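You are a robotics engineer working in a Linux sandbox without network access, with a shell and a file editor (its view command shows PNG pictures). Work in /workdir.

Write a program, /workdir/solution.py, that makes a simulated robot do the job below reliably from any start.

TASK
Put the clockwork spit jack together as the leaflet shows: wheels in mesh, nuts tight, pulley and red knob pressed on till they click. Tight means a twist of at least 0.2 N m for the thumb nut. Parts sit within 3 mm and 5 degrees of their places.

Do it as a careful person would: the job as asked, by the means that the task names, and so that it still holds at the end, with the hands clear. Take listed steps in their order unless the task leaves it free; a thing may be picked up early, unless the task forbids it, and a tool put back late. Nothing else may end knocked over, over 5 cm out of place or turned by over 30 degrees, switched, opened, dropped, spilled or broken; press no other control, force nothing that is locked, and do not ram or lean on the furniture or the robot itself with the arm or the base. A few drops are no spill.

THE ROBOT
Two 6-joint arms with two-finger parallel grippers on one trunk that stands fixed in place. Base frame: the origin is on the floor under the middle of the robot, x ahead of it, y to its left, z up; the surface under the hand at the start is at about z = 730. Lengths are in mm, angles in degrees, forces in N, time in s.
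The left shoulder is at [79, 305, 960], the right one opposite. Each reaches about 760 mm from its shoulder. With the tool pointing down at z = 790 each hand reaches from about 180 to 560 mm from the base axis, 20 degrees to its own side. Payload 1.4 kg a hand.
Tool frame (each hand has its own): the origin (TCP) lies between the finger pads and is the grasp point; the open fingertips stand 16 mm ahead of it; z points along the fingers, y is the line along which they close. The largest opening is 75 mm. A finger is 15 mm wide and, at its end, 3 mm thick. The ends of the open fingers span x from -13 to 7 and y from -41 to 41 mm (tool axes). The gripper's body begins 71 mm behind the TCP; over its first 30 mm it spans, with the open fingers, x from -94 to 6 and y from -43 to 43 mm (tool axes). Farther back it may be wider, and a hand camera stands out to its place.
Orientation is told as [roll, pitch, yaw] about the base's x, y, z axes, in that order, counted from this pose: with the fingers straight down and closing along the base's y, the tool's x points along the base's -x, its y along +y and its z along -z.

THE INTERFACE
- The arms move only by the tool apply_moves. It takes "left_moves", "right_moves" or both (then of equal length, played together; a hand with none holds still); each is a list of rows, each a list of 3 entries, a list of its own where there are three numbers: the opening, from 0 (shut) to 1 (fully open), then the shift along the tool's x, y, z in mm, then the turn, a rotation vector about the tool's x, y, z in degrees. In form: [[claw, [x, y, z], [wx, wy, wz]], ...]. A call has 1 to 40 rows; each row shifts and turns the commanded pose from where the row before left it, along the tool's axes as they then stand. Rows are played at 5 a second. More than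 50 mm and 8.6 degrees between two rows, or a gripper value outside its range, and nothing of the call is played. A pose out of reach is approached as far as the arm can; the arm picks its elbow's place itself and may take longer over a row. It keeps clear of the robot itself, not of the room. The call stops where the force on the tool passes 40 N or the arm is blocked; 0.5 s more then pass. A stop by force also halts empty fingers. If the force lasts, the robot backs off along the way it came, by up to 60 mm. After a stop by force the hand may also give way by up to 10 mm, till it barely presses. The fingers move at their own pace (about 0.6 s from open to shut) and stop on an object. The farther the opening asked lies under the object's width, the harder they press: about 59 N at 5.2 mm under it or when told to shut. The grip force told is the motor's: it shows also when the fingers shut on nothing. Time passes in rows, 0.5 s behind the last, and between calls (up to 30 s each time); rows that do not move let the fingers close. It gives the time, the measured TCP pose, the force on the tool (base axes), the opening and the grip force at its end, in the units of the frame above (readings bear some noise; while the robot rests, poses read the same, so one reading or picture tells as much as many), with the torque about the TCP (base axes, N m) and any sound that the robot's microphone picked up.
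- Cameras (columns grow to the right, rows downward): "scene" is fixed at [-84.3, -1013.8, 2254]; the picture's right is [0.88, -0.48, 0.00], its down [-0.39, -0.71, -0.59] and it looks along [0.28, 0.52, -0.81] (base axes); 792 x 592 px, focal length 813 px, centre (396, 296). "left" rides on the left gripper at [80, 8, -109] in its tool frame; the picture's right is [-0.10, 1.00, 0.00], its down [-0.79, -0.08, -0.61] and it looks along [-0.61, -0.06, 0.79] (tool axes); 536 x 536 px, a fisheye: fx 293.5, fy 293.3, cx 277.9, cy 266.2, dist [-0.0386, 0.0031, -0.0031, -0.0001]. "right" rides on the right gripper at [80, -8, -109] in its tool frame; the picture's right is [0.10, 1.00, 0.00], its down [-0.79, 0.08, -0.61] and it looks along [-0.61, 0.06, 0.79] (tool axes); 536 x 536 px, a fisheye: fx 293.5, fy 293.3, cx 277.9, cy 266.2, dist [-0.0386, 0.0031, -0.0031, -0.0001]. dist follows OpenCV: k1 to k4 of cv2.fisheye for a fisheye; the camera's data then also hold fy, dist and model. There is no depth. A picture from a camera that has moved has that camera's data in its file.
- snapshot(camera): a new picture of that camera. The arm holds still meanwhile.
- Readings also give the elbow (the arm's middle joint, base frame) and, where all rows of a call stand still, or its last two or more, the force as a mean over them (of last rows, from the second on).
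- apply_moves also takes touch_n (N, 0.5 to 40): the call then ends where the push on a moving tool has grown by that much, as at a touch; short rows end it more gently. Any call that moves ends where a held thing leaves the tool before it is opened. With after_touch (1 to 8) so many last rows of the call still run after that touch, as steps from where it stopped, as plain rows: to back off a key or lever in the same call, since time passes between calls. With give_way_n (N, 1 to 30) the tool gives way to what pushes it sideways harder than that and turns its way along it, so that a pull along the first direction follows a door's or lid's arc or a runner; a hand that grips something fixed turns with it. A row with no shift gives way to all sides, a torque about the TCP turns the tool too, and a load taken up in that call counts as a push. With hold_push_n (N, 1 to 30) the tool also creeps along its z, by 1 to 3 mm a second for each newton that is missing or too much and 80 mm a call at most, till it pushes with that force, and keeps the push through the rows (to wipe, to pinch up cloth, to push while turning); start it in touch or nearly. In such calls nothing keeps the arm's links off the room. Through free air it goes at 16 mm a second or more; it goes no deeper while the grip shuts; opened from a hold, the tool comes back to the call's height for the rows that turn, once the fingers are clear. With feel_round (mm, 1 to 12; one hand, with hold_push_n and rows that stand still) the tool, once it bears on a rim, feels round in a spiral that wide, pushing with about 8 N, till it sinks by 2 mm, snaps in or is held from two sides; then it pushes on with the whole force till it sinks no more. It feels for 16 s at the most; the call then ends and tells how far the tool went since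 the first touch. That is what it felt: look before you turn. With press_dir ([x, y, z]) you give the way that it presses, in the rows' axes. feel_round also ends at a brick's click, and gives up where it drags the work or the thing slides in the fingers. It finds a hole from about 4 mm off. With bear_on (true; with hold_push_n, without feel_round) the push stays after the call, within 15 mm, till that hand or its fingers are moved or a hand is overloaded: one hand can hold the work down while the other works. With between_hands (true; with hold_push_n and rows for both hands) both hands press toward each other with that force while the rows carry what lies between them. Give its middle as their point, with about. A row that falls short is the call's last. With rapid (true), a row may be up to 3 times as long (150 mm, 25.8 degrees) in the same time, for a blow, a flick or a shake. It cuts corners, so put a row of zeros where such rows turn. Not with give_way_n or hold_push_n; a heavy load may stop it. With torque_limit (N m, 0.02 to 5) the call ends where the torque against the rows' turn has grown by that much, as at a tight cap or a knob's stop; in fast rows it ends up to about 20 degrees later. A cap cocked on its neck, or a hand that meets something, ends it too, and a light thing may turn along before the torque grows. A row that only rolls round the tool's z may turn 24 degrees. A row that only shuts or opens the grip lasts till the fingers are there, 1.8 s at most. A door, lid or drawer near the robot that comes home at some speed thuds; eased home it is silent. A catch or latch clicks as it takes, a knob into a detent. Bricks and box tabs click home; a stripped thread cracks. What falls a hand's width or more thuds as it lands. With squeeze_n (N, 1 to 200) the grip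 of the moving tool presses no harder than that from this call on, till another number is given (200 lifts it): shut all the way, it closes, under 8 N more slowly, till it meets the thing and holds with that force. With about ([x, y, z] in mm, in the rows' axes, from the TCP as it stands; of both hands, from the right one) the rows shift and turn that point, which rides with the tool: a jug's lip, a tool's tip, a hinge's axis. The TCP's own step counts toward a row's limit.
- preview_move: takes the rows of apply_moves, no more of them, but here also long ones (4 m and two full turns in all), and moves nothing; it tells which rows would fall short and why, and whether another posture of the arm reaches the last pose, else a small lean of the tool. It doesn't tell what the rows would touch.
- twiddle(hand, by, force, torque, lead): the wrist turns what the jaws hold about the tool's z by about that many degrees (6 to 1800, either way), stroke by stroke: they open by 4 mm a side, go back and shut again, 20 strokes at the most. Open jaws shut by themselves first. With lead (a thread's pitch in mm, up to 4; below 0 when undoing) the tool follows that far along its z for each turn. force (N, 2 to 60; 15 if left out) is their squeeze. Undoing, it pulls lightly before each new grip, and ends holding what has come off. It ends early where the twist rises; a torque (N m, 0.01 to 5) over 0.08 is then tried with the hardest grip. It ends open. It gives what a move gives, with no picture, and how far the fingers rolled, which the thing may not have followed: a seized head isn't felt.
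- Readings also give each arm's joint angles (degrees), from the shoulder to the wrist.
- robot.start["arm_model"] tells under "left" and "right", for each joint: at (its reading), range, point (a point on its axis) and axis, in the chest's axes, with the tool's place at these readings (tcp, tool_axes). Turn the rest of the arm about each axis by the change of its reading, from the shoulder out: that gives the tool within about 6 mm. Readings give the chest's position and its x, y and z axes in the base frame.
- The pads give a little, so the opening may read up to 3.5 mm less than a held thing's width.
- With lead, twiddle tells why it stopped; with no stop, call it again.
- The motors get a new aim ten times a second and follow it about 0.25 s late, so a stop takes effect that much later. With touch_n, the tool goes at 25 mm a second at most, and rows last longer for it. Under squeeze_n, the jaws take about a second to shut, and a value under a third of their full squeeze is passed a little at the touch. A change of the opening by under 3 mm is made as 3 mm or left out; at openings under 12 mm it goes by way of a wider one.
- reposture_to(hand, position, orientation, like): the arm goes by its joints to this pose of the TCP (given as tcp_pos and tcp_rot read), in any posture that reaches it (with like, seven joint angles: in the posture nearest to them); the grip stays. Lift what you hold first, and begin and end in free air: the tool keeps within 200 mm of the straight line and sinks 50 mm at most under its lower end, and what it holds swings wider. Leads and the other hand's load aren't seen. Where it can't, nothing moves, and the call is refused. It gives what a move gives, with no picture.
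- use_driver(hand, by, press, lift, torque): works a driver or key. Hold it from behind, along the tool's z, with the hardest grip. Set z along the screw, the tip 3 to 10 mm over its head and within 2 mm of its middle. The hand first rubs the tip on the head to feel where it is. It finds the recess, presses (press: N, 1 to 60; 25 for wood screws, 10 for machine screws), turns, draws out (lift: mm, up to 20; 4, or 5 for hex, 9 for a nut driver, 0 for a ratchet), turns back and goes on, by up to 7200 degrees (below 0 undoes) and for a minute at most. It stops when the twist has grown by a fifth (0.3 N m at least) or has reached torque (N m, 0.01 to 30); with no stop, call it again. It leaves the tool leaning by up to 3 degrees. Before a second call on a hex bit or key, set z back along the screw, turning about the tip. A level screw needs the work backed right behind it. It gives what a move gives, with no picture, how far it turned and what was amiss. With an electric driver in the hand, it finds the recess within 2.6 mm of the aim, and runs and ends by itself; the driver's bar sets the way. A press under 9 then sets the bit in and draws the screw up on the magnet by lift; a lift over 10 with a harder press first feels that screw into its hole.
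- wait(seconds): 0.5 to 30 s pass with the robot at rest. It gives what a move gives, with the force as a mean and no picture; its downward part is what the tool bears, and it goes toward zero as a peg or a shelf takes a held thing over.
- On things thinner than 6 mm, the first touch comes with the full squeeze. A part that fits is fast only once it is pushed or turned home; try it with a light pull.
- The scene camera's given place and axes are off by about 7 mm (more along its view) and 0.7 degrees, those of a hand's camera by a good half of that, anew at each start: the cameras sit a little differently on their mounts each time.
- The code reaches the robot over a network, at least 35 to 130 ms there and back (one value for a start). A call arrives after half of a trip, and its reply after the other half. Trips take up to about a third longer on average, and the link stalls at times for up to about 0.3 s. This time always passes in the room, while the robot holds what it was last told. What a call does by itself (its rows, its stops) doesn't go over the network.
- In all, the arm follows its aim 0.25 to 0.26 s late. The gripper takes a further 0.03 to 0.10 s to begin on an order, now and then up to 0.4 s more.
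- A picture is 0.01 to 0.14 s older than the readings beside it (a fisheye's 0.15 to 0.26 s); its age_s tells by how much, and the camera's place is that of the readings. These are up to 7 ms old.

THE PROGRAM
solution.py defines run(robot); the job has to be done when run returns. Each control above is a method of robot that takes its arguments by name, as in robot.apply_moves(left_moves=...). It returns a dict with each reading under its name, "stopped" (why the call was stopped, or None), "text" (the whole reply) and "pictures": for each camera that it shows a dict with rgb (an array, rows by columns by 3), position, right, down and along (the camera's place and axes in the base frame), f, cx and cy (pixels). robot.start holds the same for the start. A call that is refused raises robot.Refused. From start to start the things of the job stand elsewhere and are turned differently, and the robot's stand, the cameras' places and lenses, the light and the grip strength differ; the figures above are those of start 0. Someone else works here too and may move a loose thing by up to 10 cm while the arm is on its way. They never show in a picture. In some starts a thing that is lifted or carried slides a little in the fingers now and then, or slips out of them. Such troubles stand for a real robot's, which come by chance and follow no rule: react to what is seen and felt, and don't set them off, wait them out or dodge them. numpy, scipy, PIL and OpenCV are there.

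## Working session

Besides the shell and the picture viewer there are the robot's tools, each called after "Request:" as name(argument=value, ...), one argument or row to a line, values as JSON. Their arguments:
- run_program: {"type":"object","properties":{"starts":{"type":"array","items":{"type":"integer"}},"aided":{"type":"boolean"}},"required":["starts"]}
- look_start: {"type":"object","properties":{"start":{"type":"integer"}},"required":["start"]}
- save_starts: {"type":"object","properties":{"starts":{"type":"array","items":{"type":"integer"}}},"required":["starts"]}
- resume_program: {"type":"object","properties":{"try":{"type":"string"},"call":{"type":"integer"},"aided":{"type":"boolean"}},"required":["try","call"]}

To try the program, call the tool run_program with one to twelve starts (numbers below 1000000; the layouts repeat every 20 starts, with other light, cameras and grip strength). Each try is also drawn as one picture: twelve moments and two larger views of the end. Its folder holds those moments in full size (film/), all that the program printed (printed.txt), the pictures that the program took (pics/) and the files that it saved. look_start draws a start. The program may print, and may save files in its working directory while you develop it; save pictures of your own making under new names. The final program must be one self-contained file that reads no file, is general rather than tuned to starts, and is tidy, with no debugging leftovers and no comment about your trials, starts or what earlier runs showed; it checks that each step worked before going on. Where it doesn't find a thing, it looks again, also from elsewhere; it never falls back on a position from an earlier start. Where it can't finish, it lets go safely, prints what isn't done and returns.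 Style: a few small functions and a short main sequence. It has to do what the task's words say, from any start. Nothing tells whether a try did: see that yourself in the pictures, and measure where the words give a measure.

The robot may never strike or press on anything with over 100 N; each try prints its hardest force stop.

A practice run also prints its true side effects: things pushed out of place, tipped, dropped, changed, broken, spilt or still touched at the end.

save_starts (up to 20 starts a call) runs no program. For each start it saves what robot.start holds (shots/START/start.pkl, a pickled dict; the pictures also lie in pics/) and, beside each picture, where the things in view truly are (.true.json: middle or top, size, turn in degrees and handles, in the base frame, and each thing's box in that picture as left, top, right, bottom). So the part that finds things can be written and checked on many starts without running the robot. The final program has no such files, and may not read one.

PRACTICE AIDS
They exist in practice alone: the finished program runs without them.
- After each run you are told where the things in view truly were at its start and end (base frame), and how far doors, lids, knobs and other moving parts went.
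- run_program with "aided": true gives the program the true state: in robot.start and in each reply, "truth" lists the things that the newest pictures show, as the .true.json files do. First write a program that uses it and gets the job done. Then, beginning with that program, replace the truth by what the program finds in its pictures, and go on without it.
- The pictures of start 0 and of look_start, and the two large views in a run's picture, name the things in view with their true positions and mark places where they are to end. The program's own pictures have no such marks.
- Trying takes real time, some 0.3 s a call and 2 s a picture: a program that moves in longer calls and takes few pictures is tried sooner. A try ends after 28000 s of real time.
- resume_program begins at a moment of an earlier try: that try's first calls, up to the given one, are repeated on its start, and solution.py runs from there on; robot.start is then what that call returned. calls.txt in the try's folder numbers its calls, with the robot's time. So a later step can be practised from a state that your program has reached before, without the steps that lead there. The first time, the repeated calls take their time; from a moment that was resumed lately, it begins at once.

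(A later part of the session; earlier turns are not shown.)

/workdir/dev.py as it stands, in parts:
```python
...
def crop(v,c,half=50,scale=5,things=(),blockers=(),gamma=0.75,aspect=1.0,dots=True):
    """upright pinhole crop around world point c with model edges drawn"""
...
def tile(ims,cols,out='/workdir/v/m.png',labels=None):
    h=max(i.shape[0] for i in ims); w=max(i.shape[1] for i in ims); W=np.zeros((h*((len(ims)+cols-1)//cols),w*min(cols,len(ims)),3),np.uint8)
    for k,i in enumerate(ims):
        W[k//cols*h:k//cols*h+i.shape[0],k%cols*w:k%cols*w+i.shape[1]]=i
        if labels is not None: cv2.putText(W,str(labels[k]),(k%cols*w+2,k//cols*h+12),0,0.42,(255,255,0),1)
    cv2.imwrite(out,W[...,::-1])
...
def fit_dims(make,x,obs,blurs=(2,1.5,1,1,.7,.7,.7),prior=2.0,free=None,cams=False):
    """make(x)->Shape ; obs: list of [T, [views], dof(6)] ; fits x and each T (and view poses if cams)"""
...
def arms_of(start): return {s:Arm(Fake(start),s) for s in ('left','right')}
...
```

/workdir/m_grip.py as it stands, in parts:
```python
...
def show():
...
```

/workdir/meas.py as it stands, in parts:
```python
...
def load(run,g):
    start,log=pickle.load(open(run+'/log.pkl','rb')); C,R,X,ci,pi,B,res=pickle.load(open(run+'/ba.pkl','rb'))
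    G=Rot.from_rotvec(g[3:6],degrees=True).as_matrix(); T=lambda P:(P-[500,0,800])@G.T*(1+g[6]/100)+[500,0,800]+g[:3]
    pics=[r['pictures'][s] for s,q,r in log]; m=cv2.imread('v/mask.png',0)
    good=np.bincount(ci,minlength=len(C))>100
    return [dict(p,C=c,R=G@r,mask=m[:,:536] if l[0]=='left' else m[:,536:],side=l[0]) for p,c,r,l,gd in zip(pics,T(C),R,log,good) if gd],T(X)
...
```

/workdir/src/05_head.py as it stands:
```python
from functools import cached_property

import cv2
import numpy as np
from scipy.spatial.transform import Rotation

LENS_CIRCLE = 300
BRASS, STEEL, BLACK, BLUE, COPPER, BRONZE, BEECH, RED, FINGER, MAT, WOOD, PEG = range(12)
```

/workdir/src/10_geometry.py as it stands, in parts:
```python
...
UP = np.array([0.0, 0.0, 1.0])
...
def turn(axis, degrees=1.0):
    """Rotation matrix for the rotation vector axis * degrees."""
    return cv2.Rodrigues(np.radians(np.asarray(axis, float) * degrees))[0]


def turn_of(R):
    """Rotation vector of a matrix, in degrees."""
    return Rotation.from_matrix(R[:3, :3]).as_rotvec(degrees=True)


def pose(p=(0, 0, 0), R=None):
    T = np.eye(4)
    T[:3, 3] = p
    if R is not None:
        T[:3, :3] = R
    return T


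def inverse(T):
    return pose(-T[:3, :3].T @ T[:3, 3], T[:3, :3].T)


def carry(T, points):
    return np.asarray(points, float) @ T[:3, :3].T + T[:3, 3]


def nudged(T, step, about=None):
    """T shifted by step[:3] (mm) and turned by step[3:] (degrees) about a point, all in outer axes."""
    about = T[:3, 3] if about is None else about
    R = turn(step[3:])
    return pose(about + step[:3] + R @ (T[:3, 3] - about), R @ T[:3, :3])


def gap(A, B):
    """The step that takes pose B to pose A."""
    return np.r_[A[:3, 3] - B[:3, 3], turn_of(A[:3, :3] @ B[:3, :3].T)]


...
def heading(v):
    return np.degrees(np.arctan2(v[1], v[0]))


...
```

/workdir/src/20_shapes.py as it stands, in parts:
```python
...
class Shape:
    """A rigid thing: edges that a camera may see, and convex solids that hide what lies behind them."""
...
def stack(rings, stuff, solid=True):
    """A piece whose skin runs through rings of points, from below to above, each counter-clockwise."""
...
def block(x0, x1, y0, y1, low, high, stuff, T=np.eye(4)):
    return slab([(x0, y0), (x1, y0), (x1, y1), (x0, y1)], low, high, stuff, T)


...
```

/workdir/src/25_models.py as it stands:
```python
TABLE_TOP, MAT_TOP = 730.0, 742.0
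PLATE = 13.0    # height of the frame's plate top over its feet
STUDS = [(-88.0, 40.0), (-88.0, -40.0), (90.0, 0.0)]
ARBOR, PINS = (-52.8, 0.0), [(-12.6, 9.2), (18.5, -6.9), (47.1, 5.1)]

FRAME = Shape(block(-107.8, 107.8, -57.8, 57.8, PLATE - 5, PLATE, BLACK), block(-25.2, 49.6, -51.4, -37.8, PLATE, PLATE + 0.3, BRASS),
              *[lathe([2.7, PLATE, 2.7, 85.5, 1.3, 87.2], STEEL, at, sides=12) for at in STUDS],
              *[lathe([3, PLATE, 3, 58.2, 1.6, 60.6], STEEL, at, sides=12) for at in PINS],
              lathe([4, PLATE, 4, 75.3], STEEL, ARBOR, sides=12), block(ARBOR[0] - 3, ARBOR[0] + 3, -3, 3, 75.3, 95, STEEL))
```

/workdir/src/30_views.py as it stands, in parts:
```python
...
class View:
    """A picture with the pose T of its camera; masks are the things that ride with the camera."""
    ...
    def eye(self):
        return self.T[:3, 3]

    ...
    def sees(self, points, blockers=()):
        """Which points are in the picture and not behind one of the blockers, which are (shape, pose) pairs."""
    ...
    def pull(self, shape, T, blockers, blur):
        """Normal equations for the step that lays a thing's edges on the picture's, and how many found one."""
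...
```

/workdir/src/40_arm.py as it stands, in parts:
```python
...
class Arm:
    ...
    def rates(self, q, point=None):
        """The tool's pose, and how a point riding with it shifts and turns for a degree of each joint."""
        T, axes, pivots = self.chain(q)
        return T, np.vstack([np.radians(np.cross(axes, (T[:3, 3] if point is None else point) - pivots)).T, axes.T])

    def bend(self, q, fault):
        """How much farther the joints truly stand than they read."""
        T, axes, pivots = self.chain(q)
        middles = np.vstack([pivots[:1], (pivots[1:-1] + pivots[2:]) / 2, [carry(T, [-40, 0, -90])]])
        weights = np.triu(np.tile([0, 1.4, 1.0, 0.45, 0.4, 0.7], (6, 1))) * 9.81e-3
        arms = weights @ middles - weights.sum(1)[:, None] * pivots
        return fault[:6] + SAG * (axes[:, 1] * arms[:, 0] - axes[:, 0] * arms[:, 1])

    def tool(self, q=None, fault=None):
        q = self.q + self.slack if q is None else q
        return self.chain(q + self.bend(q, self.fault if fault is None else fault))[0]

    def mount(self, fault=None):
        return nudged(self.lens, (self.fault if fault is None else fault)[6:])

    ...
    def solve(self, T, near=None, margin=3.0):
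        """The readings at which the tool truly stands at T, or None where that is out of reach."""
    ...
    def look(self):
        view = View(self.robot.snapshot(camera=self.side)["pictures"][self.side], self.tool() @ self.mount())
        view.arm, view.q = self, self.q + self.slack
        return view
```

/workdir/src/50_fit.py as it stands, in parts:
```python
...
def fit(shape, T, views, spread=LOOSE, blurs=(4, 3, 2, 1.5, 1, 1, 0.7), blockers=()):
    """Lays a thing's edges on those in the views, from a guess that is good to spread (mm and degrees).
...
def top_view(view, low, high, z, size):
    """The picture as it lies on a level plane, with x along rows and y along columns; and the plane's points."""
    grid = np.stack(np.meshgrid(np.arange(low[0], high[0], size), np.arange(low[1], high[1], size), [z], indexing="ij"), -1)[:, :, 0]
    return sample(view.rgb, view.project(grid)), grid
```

View /workdir/v/m.png

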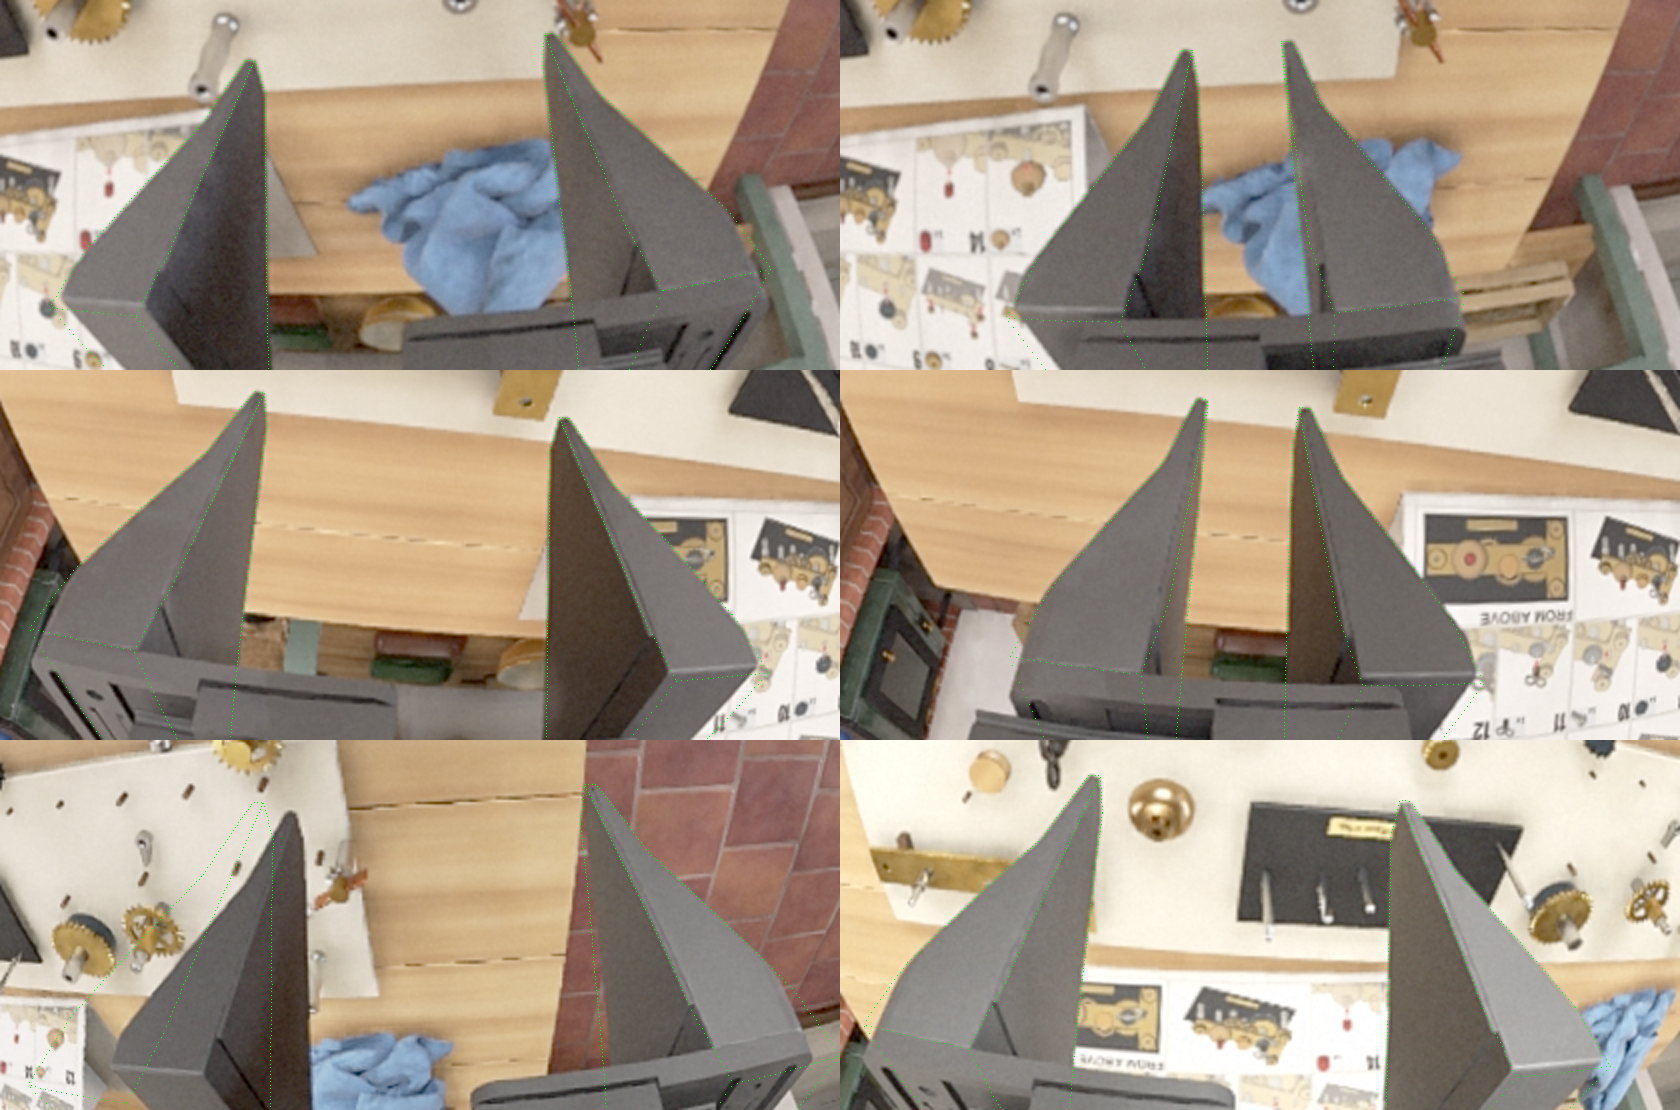

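```bash
cd /workdir && cat > m_grip2.py <<'E'
from m_grip import *
import itertools
def make(x,w):
    r=np.reshape(x,(-1,6)); P=[]
    for s in (1,-1):
        P.append(stack([[[a,s*(w/2+b),z] for a,b in [(far,i2),(near,i),(near,o),(far,o)][::s]] for z,far,near,i,o,i2 in r],FINGER))
    return Shape(*P)
import m_grip; m_grip.make=make
x=np.array([[-63.7,-75,8.5,4.6,24.6,3],[-50,-54.5,8.7,1.8,21.4,1.8],[-11,-25,7,.4,6.9,.4],[9,-9,6.6,0,3.7,0],[16,-3,6.5,0,2.6,0]],float).ravel()
for o in obs:
    best=None
    for v in o[1]: v.masks=[(Shape(block(-200,200,-200,200,-100,-61,0)),inverse(v.T))]
    for d in [(0,0,0)]+[tuple(5*s*e) for e in np.eye(3) for s in(1,-1)]:
        T,sc,_=fit(make(x,75),pose(d),o[1][:1],spread=np.array([3,3,3,.4,.4,.4]),blurs=(4,3,2,1.5,1,.7))
        if best is None or sc>best[0]: best=sc,T
    o[0]=best[1]
for it in range(3):
    x=fit_dims(make,x,obs,blurs=(1.5,1,1,.7,.7,.7),prior=2,free=[k for k in range(30) if k not in (0,1,18,24)])
    G=np.array([gap(o[0],np.eye(4)) for o in obs]); print(G.mean(0),G.std(0))
print(x.reshape(-1,6)); print(G[:8]); m_grip.x=x; show()
pickle.dump((x,[o[0] for o in obs]),open('v/grip.pkl','wb'))
st,log=pickle.load(open('runs/008_start3/log.pkl','rb')); A=arms_of(st); ims=[]
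for l in log:
    if l['tag']=='cross':
        v=View(l['pic'],A['left'].tool(l['q'])@A['left'].lens); T=A['right'].tool(l['oq'])
        T,sc,_=fit(make(x,l['ow']),T,[v],spread=np.array([10,10,10,2,2,2]),blurs=(8,6,4,3,2,1.5,1,1))
        ims.append(crop(v,carry(T,[-20,0,-30]),70,3,[(make(x,l['ow']),T)],gamma=.55))
tile(ims,4,'v/a.png')
E
time python3 m_grip2.py
```

```text
left [  80.11    7.79 -108.29] [0.26 0.26 0.25] [-28.45 -31.36  91.74] [0.05 0.05 0.06]
right [  80.35   -7.79 -109.41] [1.04 1.05 0.22] [-30.58 -27.7   81.09] [0.05 0.05 0.04]Traceback (most recent call last):
  File "/workdir/m_grip2.py", line 18, in <module>
    x=fit_dims(make,x,obs,blurs=(1.5,1,1,.7,.7,.7),prior=2,free=[k for k in range(30) if k not in (0,1,18,24)])
  File "/workdir/dev.py", line 61, in fit_dims
    print('score',tot[0]/tot[1],'sd',np.sqrt(np.diag(np.linalg.inv(Hs))))
                  ~~~~~~^~~~~~~
ZeroDivisionError: division by zero

real	0m1.968s
user	0m2.066s
sys	0m0.097s
```

View /workdir/v/a.png

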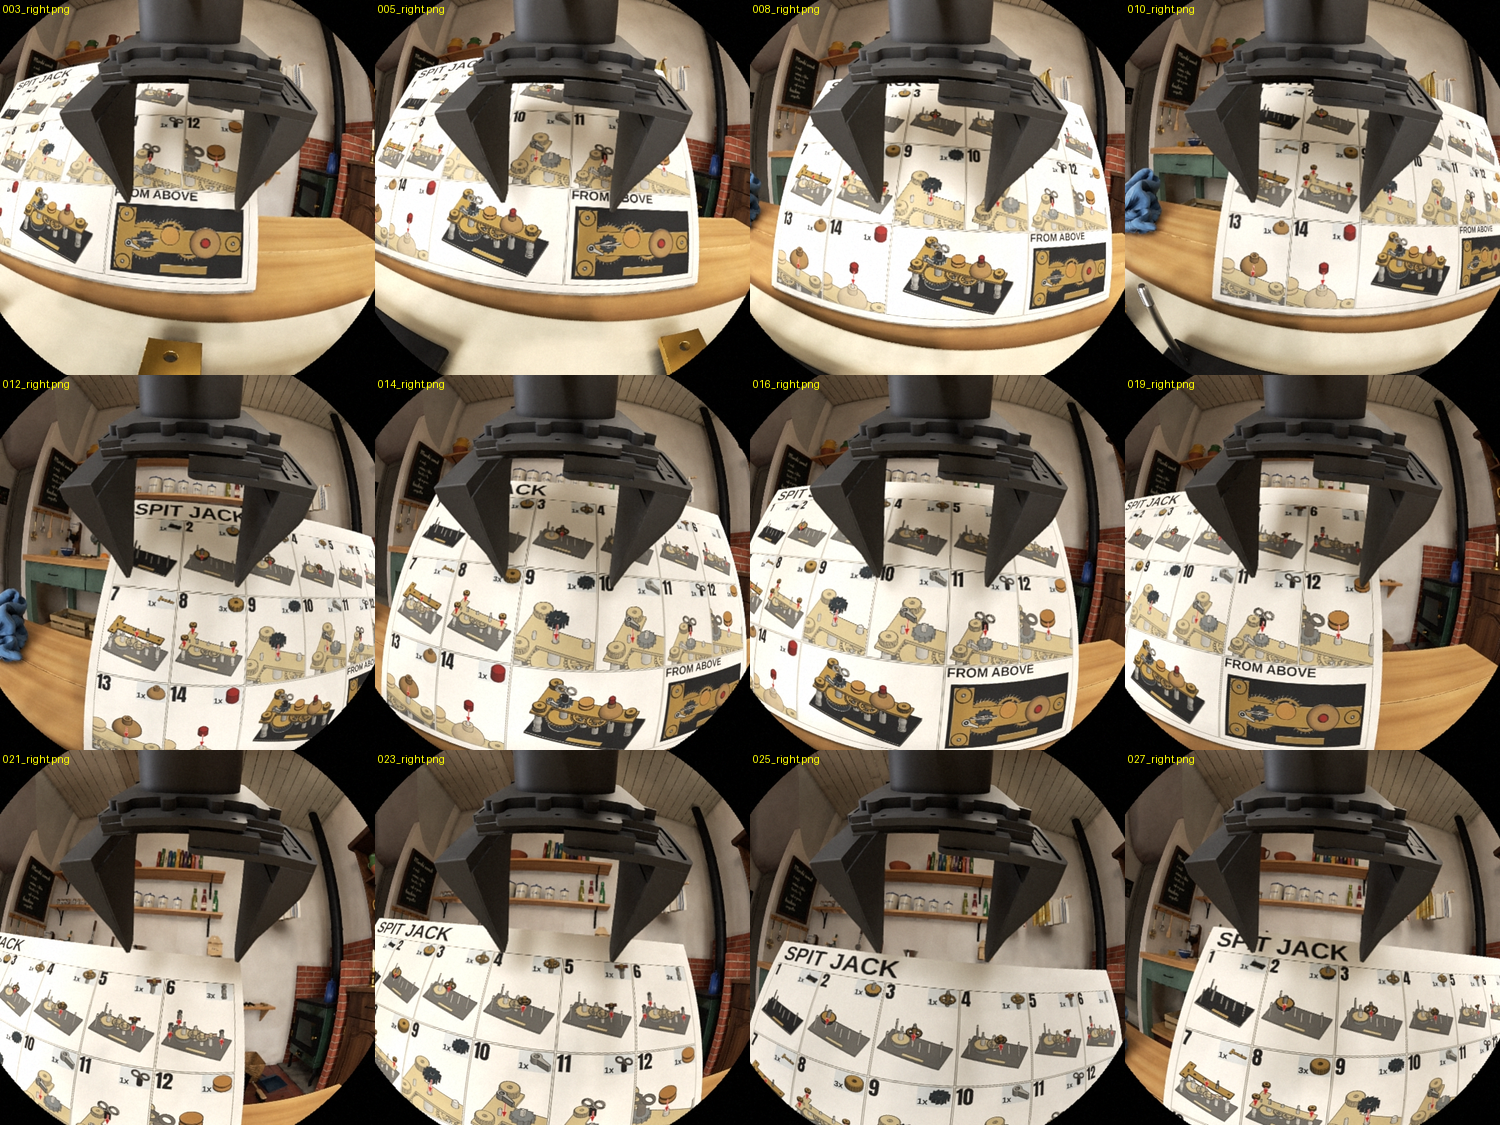

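```bash
cd /workdir && sed -i 's/block(-200,200,-200,200,-100,-61,0)/block(-100,11,-70,70,-130,-61,0)/' m_grip2.py && rm v/a.png && time python3 m_grip2.py
```

```text
left [  80.11    7.79 -108.29] [0.26 0.26 0.25] [-28.45 -31.36  91.74] [0.05 0.05 0.06]
right [  80.35   -7.79 -109.41] [1.04 1.05 0.22] [-30.58 -27.7   81.09] [0.05 0.05 0.04]
score 0.6222353905248093 sd [0.46 0.11 0.16 2.   0.26 2.   0.41 0.04 0.08 1.63 0.28 0.83 0.41 0.04 0.08 0.15 0.89 0.42 0.07 0.1  0.17 1.98 0.42 0.11 0.1  0.8 ]
[-0.6  -1.12 -0.48  0.1   0.19 -0.  ] [2.72 2.28 4.54 0.34 0.4  0.33]
score 0.6170123808804086 sd [0.46 0.11 0.16 2.   0.26 2.   0.41 0.04 0.08 1.3  0.28 0.9  0.41 0.04 0.08 0.17 0.95 0.42 0.07 0.1  0.19 1.98 0.42 0.13 0.1  1.11]
[-0.53 -1.12 -0.47  0.1   0.22 -0.01] [2.72 2.27 4.63 0.35 0.46 0.33]
score 0.6171921660048633 sd [0.46 0.12 0.17 2.   0.25 2.   0.41 0.04 0.08 1.35 0.28 0.87 0.41 0.04 0.08 0.15 0.76 0.42 0.06 0.09 0.14 2.   0.42 0.2  0.09 1.94]
[-0.47 -1.13  0.12  0.1   0.28 -0.01] [2.73 2.27 4.64 0.35 0.47 0.33]
[[-63.7  -75.     8.55   5.02  23.58   2.98]
 [-51.23 -54.5    9.26   1.9   21.72   1.25]
 [-12.65 -29.94   8.1    0.13   6.71   0.83]
 [  9.    -7.2    7.95  -0.95   2.86  -0.71]
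 [ 16.    -2.78   6.78  -1.31   2.52   1.97]]
[[-3.89 -4.66  0.84  0.48 -0.51 -0.02]
 [-0.55 -1.27 -0.64  0.03  0.18  0.1 ]
 [ 0.93 -1.91 -4.52  0.63  0.18  0.56]
 [-0.62 -3.24 -5.84  0.12  0.29 -0.03]
 [-3.7  -4.26  7.46  0.07 -0.53 -0.1 ]
 [ 3.86 -1.73  1.65  0.32  0.19 -0.22]
 [-1.56 -2.26  4.32  0.01  0.35  0.19]
 [-2.96  2.67 -2.63 -0.37  0.01  0.24]]
real	0m7.338s
user	0m7.155s
sys	0m0.387s
```

View /workdir/v/a.png

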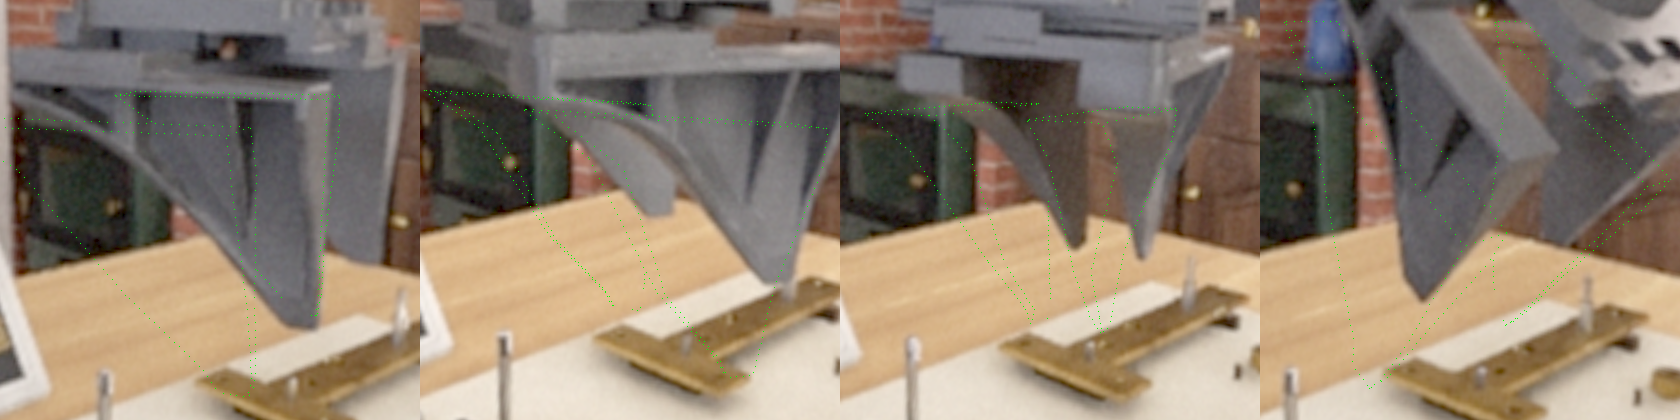

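```bash
cd /workdir && cat >> src/25_models.py <<'E'

# A finger from root to tip: height along the tool's z, far and near side (x), inner and outer face (y).
FINGER_RINGS = [(-63.7, -75, 8.5, 5.0, 23.6), (-51.2, -54.5, 9.2, 1.8, 21.7), (-12.6, -26, 8.0, 0.4, 6.7), (9, -8, 7.5, 0, 3.3),
                (16, -2.8, 6.8, 0, 2.5)]
PALM = Shape(block(-100, 12, -66, 66, -130, -61, FINGER))


@cache
def fingers(opening, margin=0.0):
    """Both fingers in the tool's axes, thicker by a margin on all sides."""
    return Shape(*[stack([[[x, side * (opening / 2 + y), z + margin * (z > 0)]
                           for x, y in [(far - margin, inner - margin), (near + margin, inner - margin),
                                        (near + margin, outer + margin), (far - margin, outer + margin)][::side]]
                          for z, far, near, inner, outer in FINGER_RINGS], FINGER) for side in (1, -1)])
E
sed -i 's/from functools import cached_property/from functools import cache, cached_property/' src/05_head.py
python3 - <<'E'
s=open('/workdir/src/40_arm.py').read()
s=s.replace('''        view = View(self.robot.snapshot(camera=self.side)["pictures"][self.side], self.tool() @ self.mount())
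        view.arm, view.q = self, self.q + self.slack
        return view
''','''        return self.own(View(self.robot.snapshot(camera=self.side)["pictures"][self.side]), self.q + self.slack, self.width)

    def own(self, view, q, width):
        """Places a view that this arm took at the given readings."""
        view.arm, view.q, view.width, view.T = self, q, width, self.tool(q) @ self.mount()
        view.masks = [(shape, inverse(self.mount())) for shape in (PALM, fingers(round(width), 1.0))]
        return view
''')
open('/workdir/src/40_arm.py','w').write(s)
E
cat > src/55_calib.py <<'E'
# ---------------------------------------------------------------- calibration

FAULT_SPREAD = np.array([1.0, 0.8, 0.8, 2.5, 2.0, 2.5, 3.0, 3.0, 4.5, 0.45, 0.45, 0.45])
WOBBLE = np.array([0.5, 0.5, 0.5, 0.08, 0.08, 0.08])    # of a calibrated camera's pose


def lever(offset):
    """Takes a step about one point to the same step about a point that lies off it by offset."""
    A = np.eye(6)
    A[:3, 3:] = np.radians(np.cross(np.eye(3), offset)).T
    return A


def find_mount(arm, views):
    """Finds the camera's place on its mount from the fingers, which the views show at several openings."""
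    trust, best = np.diag(FAULT_SPREAD[6:] ** -2), (0, None, None)
    for offset in [np.zeros(3), *np.eye(3) * 5, *np.eye(3) * -5]:
        T = pose(offset)
        for blur in (4, 3, 2, 1.5, 1, 0.7):
            pulls = []
            for view in views:
                view.T, view.masks = arm.lens, []
                pulls.append(view.pull(fingers(round(view.width)), T, [(PALM, T)], blur))
            H, g, found, _ = (sum(x) for x in zip(*pulls))
            A = lever(arm.lens[:3, 3])
            T = nudged(T, np.linalg.solve(H / 4 + A.T @ trust @ A, g / 4 - A.T @ trust @ A @ gap(T, np.eye(4))))
        best = max(best, (found, gap(inverse(T) @ arm.lens, arm.lens), np.linalg.inv(A).T @ H @ np.linalg.inv(A) / 4), key=lambda b: b[0])
    arm.fault[6:], arm.mount_seen = best[1], best[1:]


def find_frame(view):
    """The frame's pose from its black plate, with no guess to start from; and how well it fits."""
    picture, grid = top_view(view, (150, -520), (860, 520), MAT_TOP + PLATE, 3.0)
    shown = view.sees(grid.reshape(-1, 3)).reshape(grid.shape[:2])
    dark = (picture.max(2) < 0.42 * np.percentile(picture.max(2)[shown], 85)) & shown
    dark = cv2.morphologyEx(dark.astype(np.uint8), cv2.MORPH_CLOSE, np.ones((3, 3)))
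    dark = cv2.morphologyEx(dark, cv2.MORPH_OPEN, cv2.getStructuringElement(cv2.MORPH_ELLIPSE, (7, 7)))
    best = (None, 0.0, None)
    for contour in cv2.findContours(dark, cv2.RETR_EXTERNAL, cv2.CHAIN_APPROX_SIMPLE)[0]:
        box = cv2.boxPoints(cv2.minAreaRect(contour))[:, ::-1] * 3.0 + grid[0, 0, :2]
        short, long = sorted(np.diff(box[:3], axis=0), key=np.linalg.norm)
        if 170 < np.linalg.norm(long) < 270 and 85 < np.linalg.norm(short) < 155:
            for yaw in heading(long) + np.array([0, 180]):
                guess = pose([*box.mean(0), MAT_TOP], turn(UP, yaw))
                tried = fit(FRAME, guess, [view], np.array([20, 20, 20, 4, 4, 6]), (6, 5, 4, 3, 3, 2, 2, 1.5, 1, 1, 0.7))
                best = max(best, tried, key=lambda b: b[1])
    return best


def calibrate(arms, sightings):
    """Finds each arm's fault and the frame's pose from sightings: (view, the frame in its camera's axes, information)."""
    first = sightings[0][0].T @ sightings[0][1]
    x = np.r_[np.concatenate([arm.fault for arm in arms]), first[:2, 3], heading(first[:3, 0])]
    for _ in range(6):
        frame = pose([*x[-3:-1], MAT_TOP], turn(UP, x[-1]))
        H = np.diag(np.r_[np.tile(FAULT_SPREAD ** -2, len(arms)), 0, 0, 0])
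        g, misses = -H @ x, []
        for k, arm in enumerate(arms):
            arm.fault, mount = x[12 * k:12 * k + 12], slice(12 * k + 6, 12 * k + 12)
            H[mount, mount] += arm.mount_seen[1]
            g[mount] += arm.mount_seen[1] @ (arm.mount_seen[0] - x[mount])
        for view, seen, information in sightings:
            arm, k = view.arm, 12 * arms.index(view.arm)
            arm.own(view, view.q, view.width)
            A, J = lever(frame[:3, 3] - view.eye), np.zeros((6, len(x)))
            tool, J[:, k:k + 6] = arm.rates(view.q + arm.bend(view.q, arm.fault), frame[:3, 3])
            J[:, k + 6:k + 12], J[[0, 1, 5], [-3, -2, -1]] = A @ np.kron(np.eye(2), tool[:3, :3]), -1
            weight = np.linalg.inv(np.linalg.inv(information + 1e-4 * np.eye(6)) + A * WOBBLE ** 2 @ A.T)
            miss = gap(frame, view.T @ seen)
            misses.append(miss @ weight @ miss)
            weight /= 1 + misses[-1] / max(15, 2 * np.median(misses)) if _ else 1
            H, g = H + J.T @ weight @ J, g + J.T @ weight @ miss
        x = x + np.linalg.solve(H, g)
    return frame, np.array(misses), np.sqrt(np.diag(np.linalg.inv(H)))
E
cat > _t.py <<'E'
from dev import *
ims=[]
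for s in (3,8,12,13):
    st,log=pickle.load(open(f'runs/008_start{s}/log.pkl','rb')); A=arms_of(st); t0=time.time()
    for side,a in A.items():
        find_mount(a,[a.own(View(l['pic']),l['q'],l['width']) for l in log if l['tag']=='claw' and l['side']==side][::3]); print(a.fault[6:],np.sqrt(np.diag(np.linalg.inv(a.mount_seen[1]))))
    S=[]
    for l in log:
        if l['tag']=='frame':
            v=A[l['side']].own(View(l['pic']),l['q'],l['width']); T,sc,H=find_frame(v)
            if T is None: print('none'); continue
            print(l['side'],round(sc,2),T[:3,3],turn_of(T),np.sqrt(np.diag(np.linalg.inv(H))))
            if sc>.4: S.append((v,inverse(v.T)@T,H))
    F,m,sd=calibrate(list(A.values()),S); print(F[:3,3],turn_of(F),m,'\n',sd,'\n',A['left'].fault,A['right'].fault,[t['centre'] for t in st['truth'] if 'frame' in t['name']],time.time()-t0)
E
python3 _t.py
```

```text
[ 3.74  4.37 -2.24 -0.29  0.3  -0.06] [0.71 0.51 0.82 0.21 0.47 0.26]
[-0.14  0.48  0.04 -0.03 -0.03 -0.16] [0.68 0.5  0.77 0.19 0.44 0.25]
left 0.54 [504.36 -35.62 743.42] [  0.24  -2.14 -93.02] [0.23 0.11 0.21 0.11 0.16 0.11]
left 0.68 [507.8  -34.76 741.8 ] [  1.21  -3.84 -92.86] [0.12 0.15 0.23 0.11 0.14 0.06]
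left 0.76 [506.77 -43.52 740.33] [ -0.8   -2.94 -92.98] [0.11 0.18 0.35 0.15 0.18 0.08]
left 0.59 [506.66 -34.58 751.4 ] [  2.02  -2.49 -92.92] [0.49 0.26 0.45 0.17 0.25 0.16]
right 0.65 [496.94 -21.   734.24] [ -0.97   2.32 -90.87] [0.15 0.17 0.25 0.13 0.15 0.08]
right 0.56 [498.72 -21.11 732.59] [ -0.38   1.97 -91.23] [0.21 0.12 0.26 0.14 0.17 0.13]
right 0.71 [499.19 -18.23 735.69] [ -0.55   1.99 -91.2 ] [0.15 0.13 0.32 0.16 0.2  0.1 ]
right 0.57 [498.74 -21.7  733.84] [ -0.72   2.46 -90.64] [0.49 0.38 0.6  0.23 0.26 0.17]
[499.76 -15.98 742.  ] [  0.     0.   -88.99] [ 4.81 12.85  1.34  8.    2.03  3.19  6.   16.36] 
 [0.16 0.23 0.37 0.25 0.18 0.31 0.33 0.4  0.52 0.13 0.13 0.22 0.16 0.24 0.38 0.27 0.18 0.28 0.32 0.4  0.5  0.14 0.14 0.21 0.98 1.44 0.25] 
 [-0.89 -0.42 -0.24  3.19  1.47  2.69  3.55  4.23 -2.66 -0.33  0.48 -0.12] [ 1.22 -0.89  0.03  0.04  0.99 -1.59  0.03  0.33  0.38 -0.08 -0.22 -0.22] [[506.0, -23.0, 790.0]] 1.024651050567627
[ 0.06  0.23  3.8  -0.48 -0.   -0.34] [0.67 0.47 0.72 0.19 0.43 0.24]
[ 2.52  3.88  5.08 -0.22  0.09 -0.08] [0.67 0.47 0.75 0.19 0.45 0.23]
left 0.58 [ 552.58 -112.33  728.43] [  0.75   3.31 -91.72] [0.23 0.11 0.25 0.12 0.16 0.12]
left 0.65 [ 548.5  -116.86  723.27] [  0.63   2.67 -91.83] [0.45 0.26 0.52 0.18 0.26 0.14]
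right 0.59 [ 548.36 -121.59  732.44] [ -0.71   2.18 -89.96] [0.2  0.15 0.26 0.13 0.16 0.1 ]
right 0.3 [ 547.8  -122.22  729.86] [  1.12   0.75 -90.88] [0.25 0.11 0.29 0.13 0.21 0.14]
right 0.64 [ 549.71 -118.28  735.48] [ -0.15   2.17 -90.36] [0.16 0.12 0.31 0.16 0.19 0.1 ]
right 0.62 [ 549.14 -121.06  731.27] [ -0.97   2.1  -90.26] [0.46 0.24 0.47 0.21 0.24 0.19]
[ 557.8  -129.92  742.  ] [ -0.    -0.   -90.46] [1.7  2.75 4.77 2.56 9.35] 
 [0.2  0.23 0.41 0.41 0.34 0.35 0.43 0.41 0.59 0.16 0.25 0.21 0.22 0.25 0.39 0.28 0.22 0.32 0.33 0.38 0.5  0.13 0.15 0.2  1.13 1.89 0.31] 
 [ 0.67 -0.84 -0.01 -1.59  0.71  2.13  0.15  0.39  3.74 -0.44 -0.05 -0.26] [-0.37 -1.    0.02 -0.07  1.22 -0.83  2.77  3.78  5.57 -0.23 -0.18 -0.15] [[556.0, -123.0, 790.0]] 0.8751153945922852
[ 3.14  4.22 -8.32 -0.06  0.26  0.02] [0.7  0.55 0.85 0.21 0.46 0.27]
[-3.43  0.28 -2.57 -0.12 -0.13  0.17] [0.65 0.48 0.75 0.19 0.43 0.24]
left 0.75 [493.55  84.59 730.13] [ -2.27   2.9  -89.95] [0.18 0.17 0.49 0.2  0.25 0.11]
left 0.47 [497.03  84.55 724.53] [ -0.97   2.46 -89.99] [0.24 0.1  0.24 0.12 0.17 0.13]
left 0.64 [495.06  78.93 729.39] [ -2.74   2.68 -90.06] [0.14 0.13 0.26 0.1  0.16 0.08]
left 0.73 [496.55  85.9  727.92] [ -2.1    3.01 -90.04] [0.13 0.19 0.41 0.17 0.19 0.09]
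left 0.59 [494.48  78.1  720.71] [ -3.03   3.12 -90.7 ] [0.55 0.24 0.56 0.2  0.27 0.19]
right 0.62 [495.43  80.91 735.96] [ -1.4    2.78 -93.94] [0.12 0.22 0.27 0.13 0.15 0.07]
right 0.56 [498.03  83.52 735.27] [  1.39   2.03 -94.07] [0.22 0.14 0.3  0.14 0.18 0.12]
right 0.53 [502.06  74.2  736.32] [  0.44   3.55 -93.99] [0.45 0.44 0.64 0.23 0.26 0.14]
[511.27  68.94 742.  ] [ -0.    -0.   -91.26] [ 8.95 29.9   1.83  7.73 24.16  1.19  2.2  62.86] 
 [0.19 0.2  0.29 0.22 0.19 0.31 0.35 0.42 0.55 0.14 0.15 0.22 0.15 0.26 0.46 0.34 0.24 0.31 0.35 0.42 0.55 0.16 0.19 0.21 0.97 1.53 0.28] 
 [ 1.25 -0.99 -0.56 -1.78  0.88 -0.39  2.59  4.24 -8.29 -0.02  0.5   0.03] [-1.4  -0.39 -0.43  0.58 -0.8  -4.75 -3.46  0.22 -2.28 -0.08 -0.2   0.09] [[506.0, 77.0, 790.0]] 1.0259382724761963
[ 1.92  1.92 -4.86 -0.07  0.02 -0.18] [0.72 0.52 0.82 0.2  0.48 0.26]
[ 4.75 -2.52  1.63  0.25  0.24 -0.17] [0.68 0.48 0.76 0.19 0.44 0.25]
left 0.47 [500.18 -31.67 736.85] [ -1.69  -0.92 -90.78] [0.23 0.12 0.24 0.12 0.16 0.12]
left 0.68 [500.69 -31.25 738.65] [ -1.04  -1.31 -90.73] [0.12 0.15 0.25 0.11 0.14 0.06]
left 0.78 [501.17 -33.29 735.06] [ -1.48  -1.26 -90.4 ] [0.11 0.17 0.35 0.16 0.19 0.08]
left 0.56 [501.37 -33.51 744.74] [ -1.04  -1.24 -91.25] [0.49 0.27 0.49 0.18 0.25 0.16]
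right 0.43 [489.67 -35.18 720.01] [ -5.67   3.38 -90.21] [0.19 0.22 0.31 0.14 0.15 0.1 ]
right 0.32 [493.46 -41.04 721.43] [ -3.94  -0.42 -91.78] [0.29 0.15 0.39 0.17 0.23 0.16]
right 0.65 [487.14 -30.73 726.84] [ -5.06   3.89 -90.43] [0.15 0.13 0.33 0.17 0.2  0.1 ]
right 0.39 [489.48 -44.61 712.58] [ -6.2    1.34 -91.4 ] [0.67 0.58 0.9  0.28 0.3  0.22]
[511.25  -4.75 742.  ] [  0.    0.  -88.1] [ 4.35 10.09  2.28  4.19  3.59  1.77] 
 [0.22 0.23 0.37 0.25 0.19 0.33 0.33 0.41 0.52 0.13 0.13 0.22 0.19 0.32 0.49 0.32 0.25 0.31 0.37 0.4  0.53 0.15 0.18 0.21 1.23 1.83 0.29] 
 [-2.05 -0.65 -0.31  1.93  1.48 -0.22  2.12  1.97 -4.72 -0.04 -0.14 -0.18] [ 2.63 -1.04 -0.67 -3.5   1.41 -0.58  5.11 -2.41  2.28  0.27 -0.09 -0.12] [[506.0, -23.0, 790.0]] 1.0142865180969238
```

```bash
cd /workdir && cat > _t.py <<'E'
from dev import *
ims=[]
for s in (12,13):
    st,log=pickle.load(open(f'runs/008_start{s}/log.pkl','rb')); A=arms_of(st); t0=time.time()
    for side,a in A.items():
        find_mount(a,[a.own(View(l['pic']),l['q'],l['width']) for l in log if l['tag']=='claw' and l['side']==side][::3])
    for l in log:
        if l['tag']=='frame':
            v=A[l['side']].own(View(l['pic']),l['q'],l['width']); T,sc,H=find_frame(v)
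            if T is not None: ims.append(crop(v,carry(T,[0,0,40]),100,2.5,[(FRAME,T)],aspect=1.3,gamma=.6))
tile([ims[k] for k in (1,4,7,13,14,16)],3)
E
python3 _t.py
```

```text
Traceback (most recent call last):
  File "/workdir/_t.py", line 11, in <module>
    tile([ims[k] for k in (1,4,7,13,14,16)],3)
          ~~~^^^
IndexError: list index out of range
```

View /workdir/v/m.png

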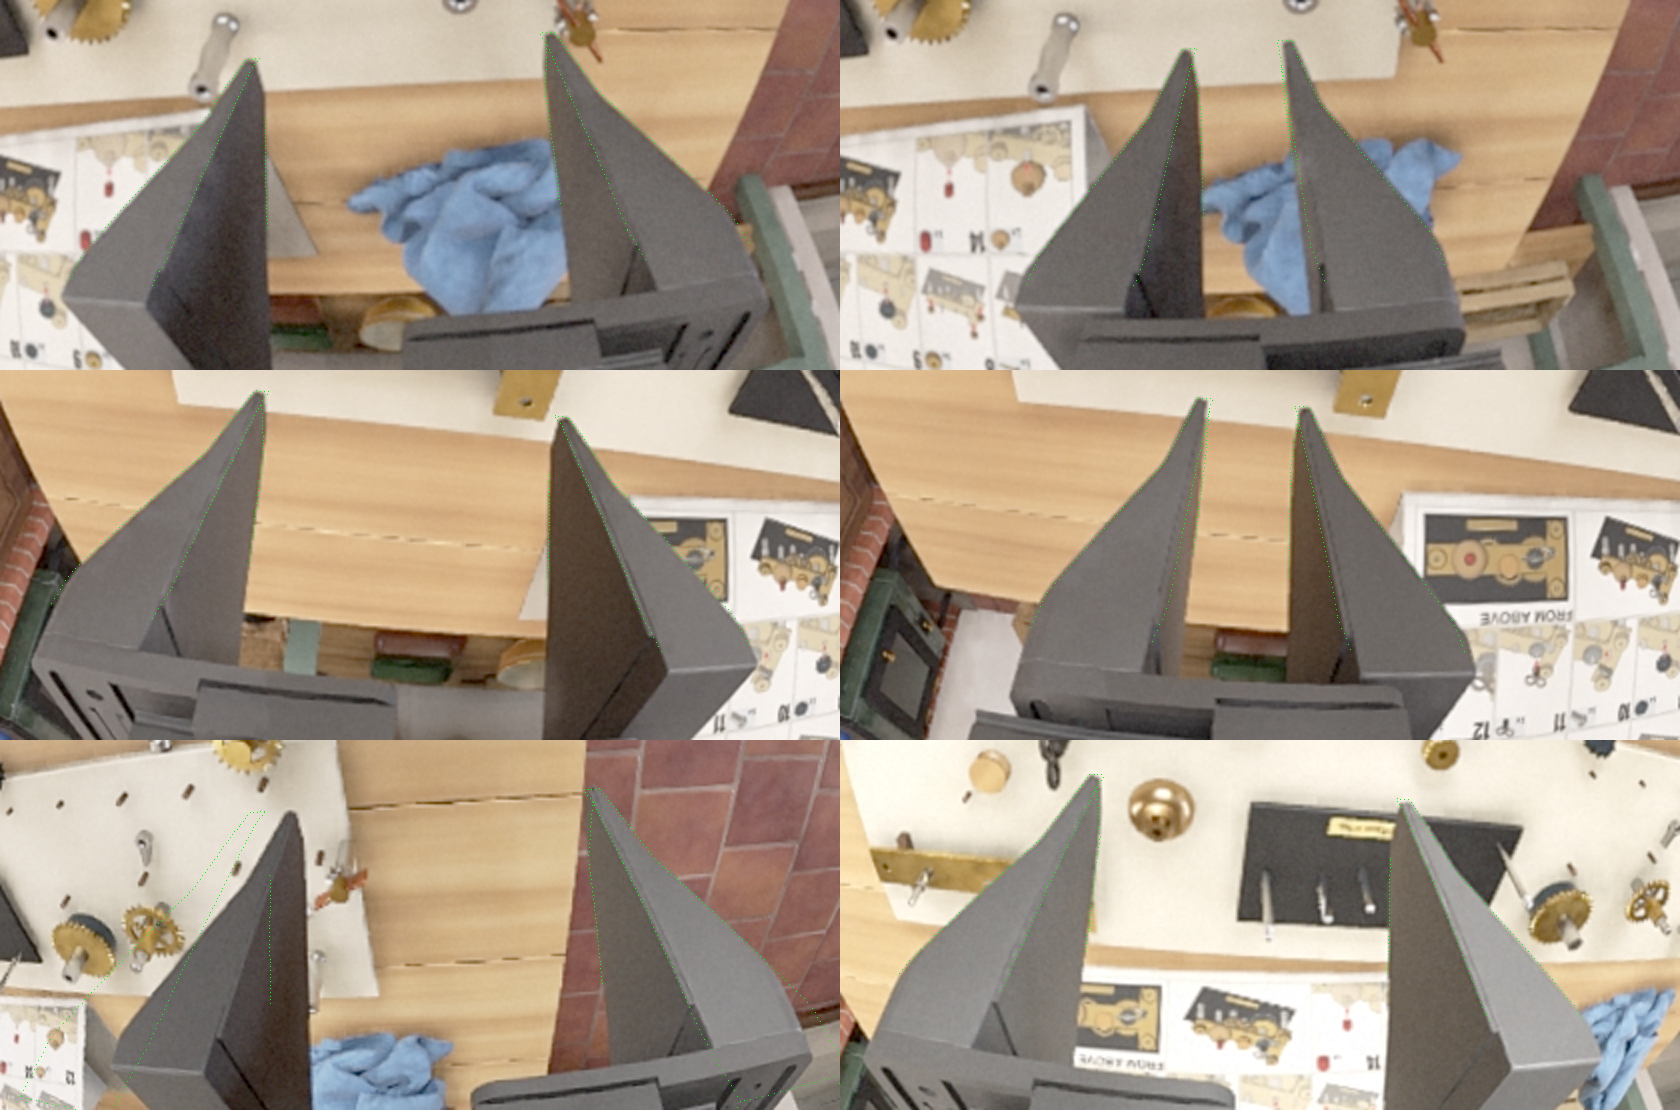

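```bash
cd /workdir && sed -i '3a import os\nif os.path.exists("/workdir/v/m.png"): os.remove("/workdir/v/m.png")' dev.py && sed -i 's/(1,4,7,13,14,16)/(1,4,7,12,13,15)/' _t.py && python3 _t.py
```

```text
(no output)
```

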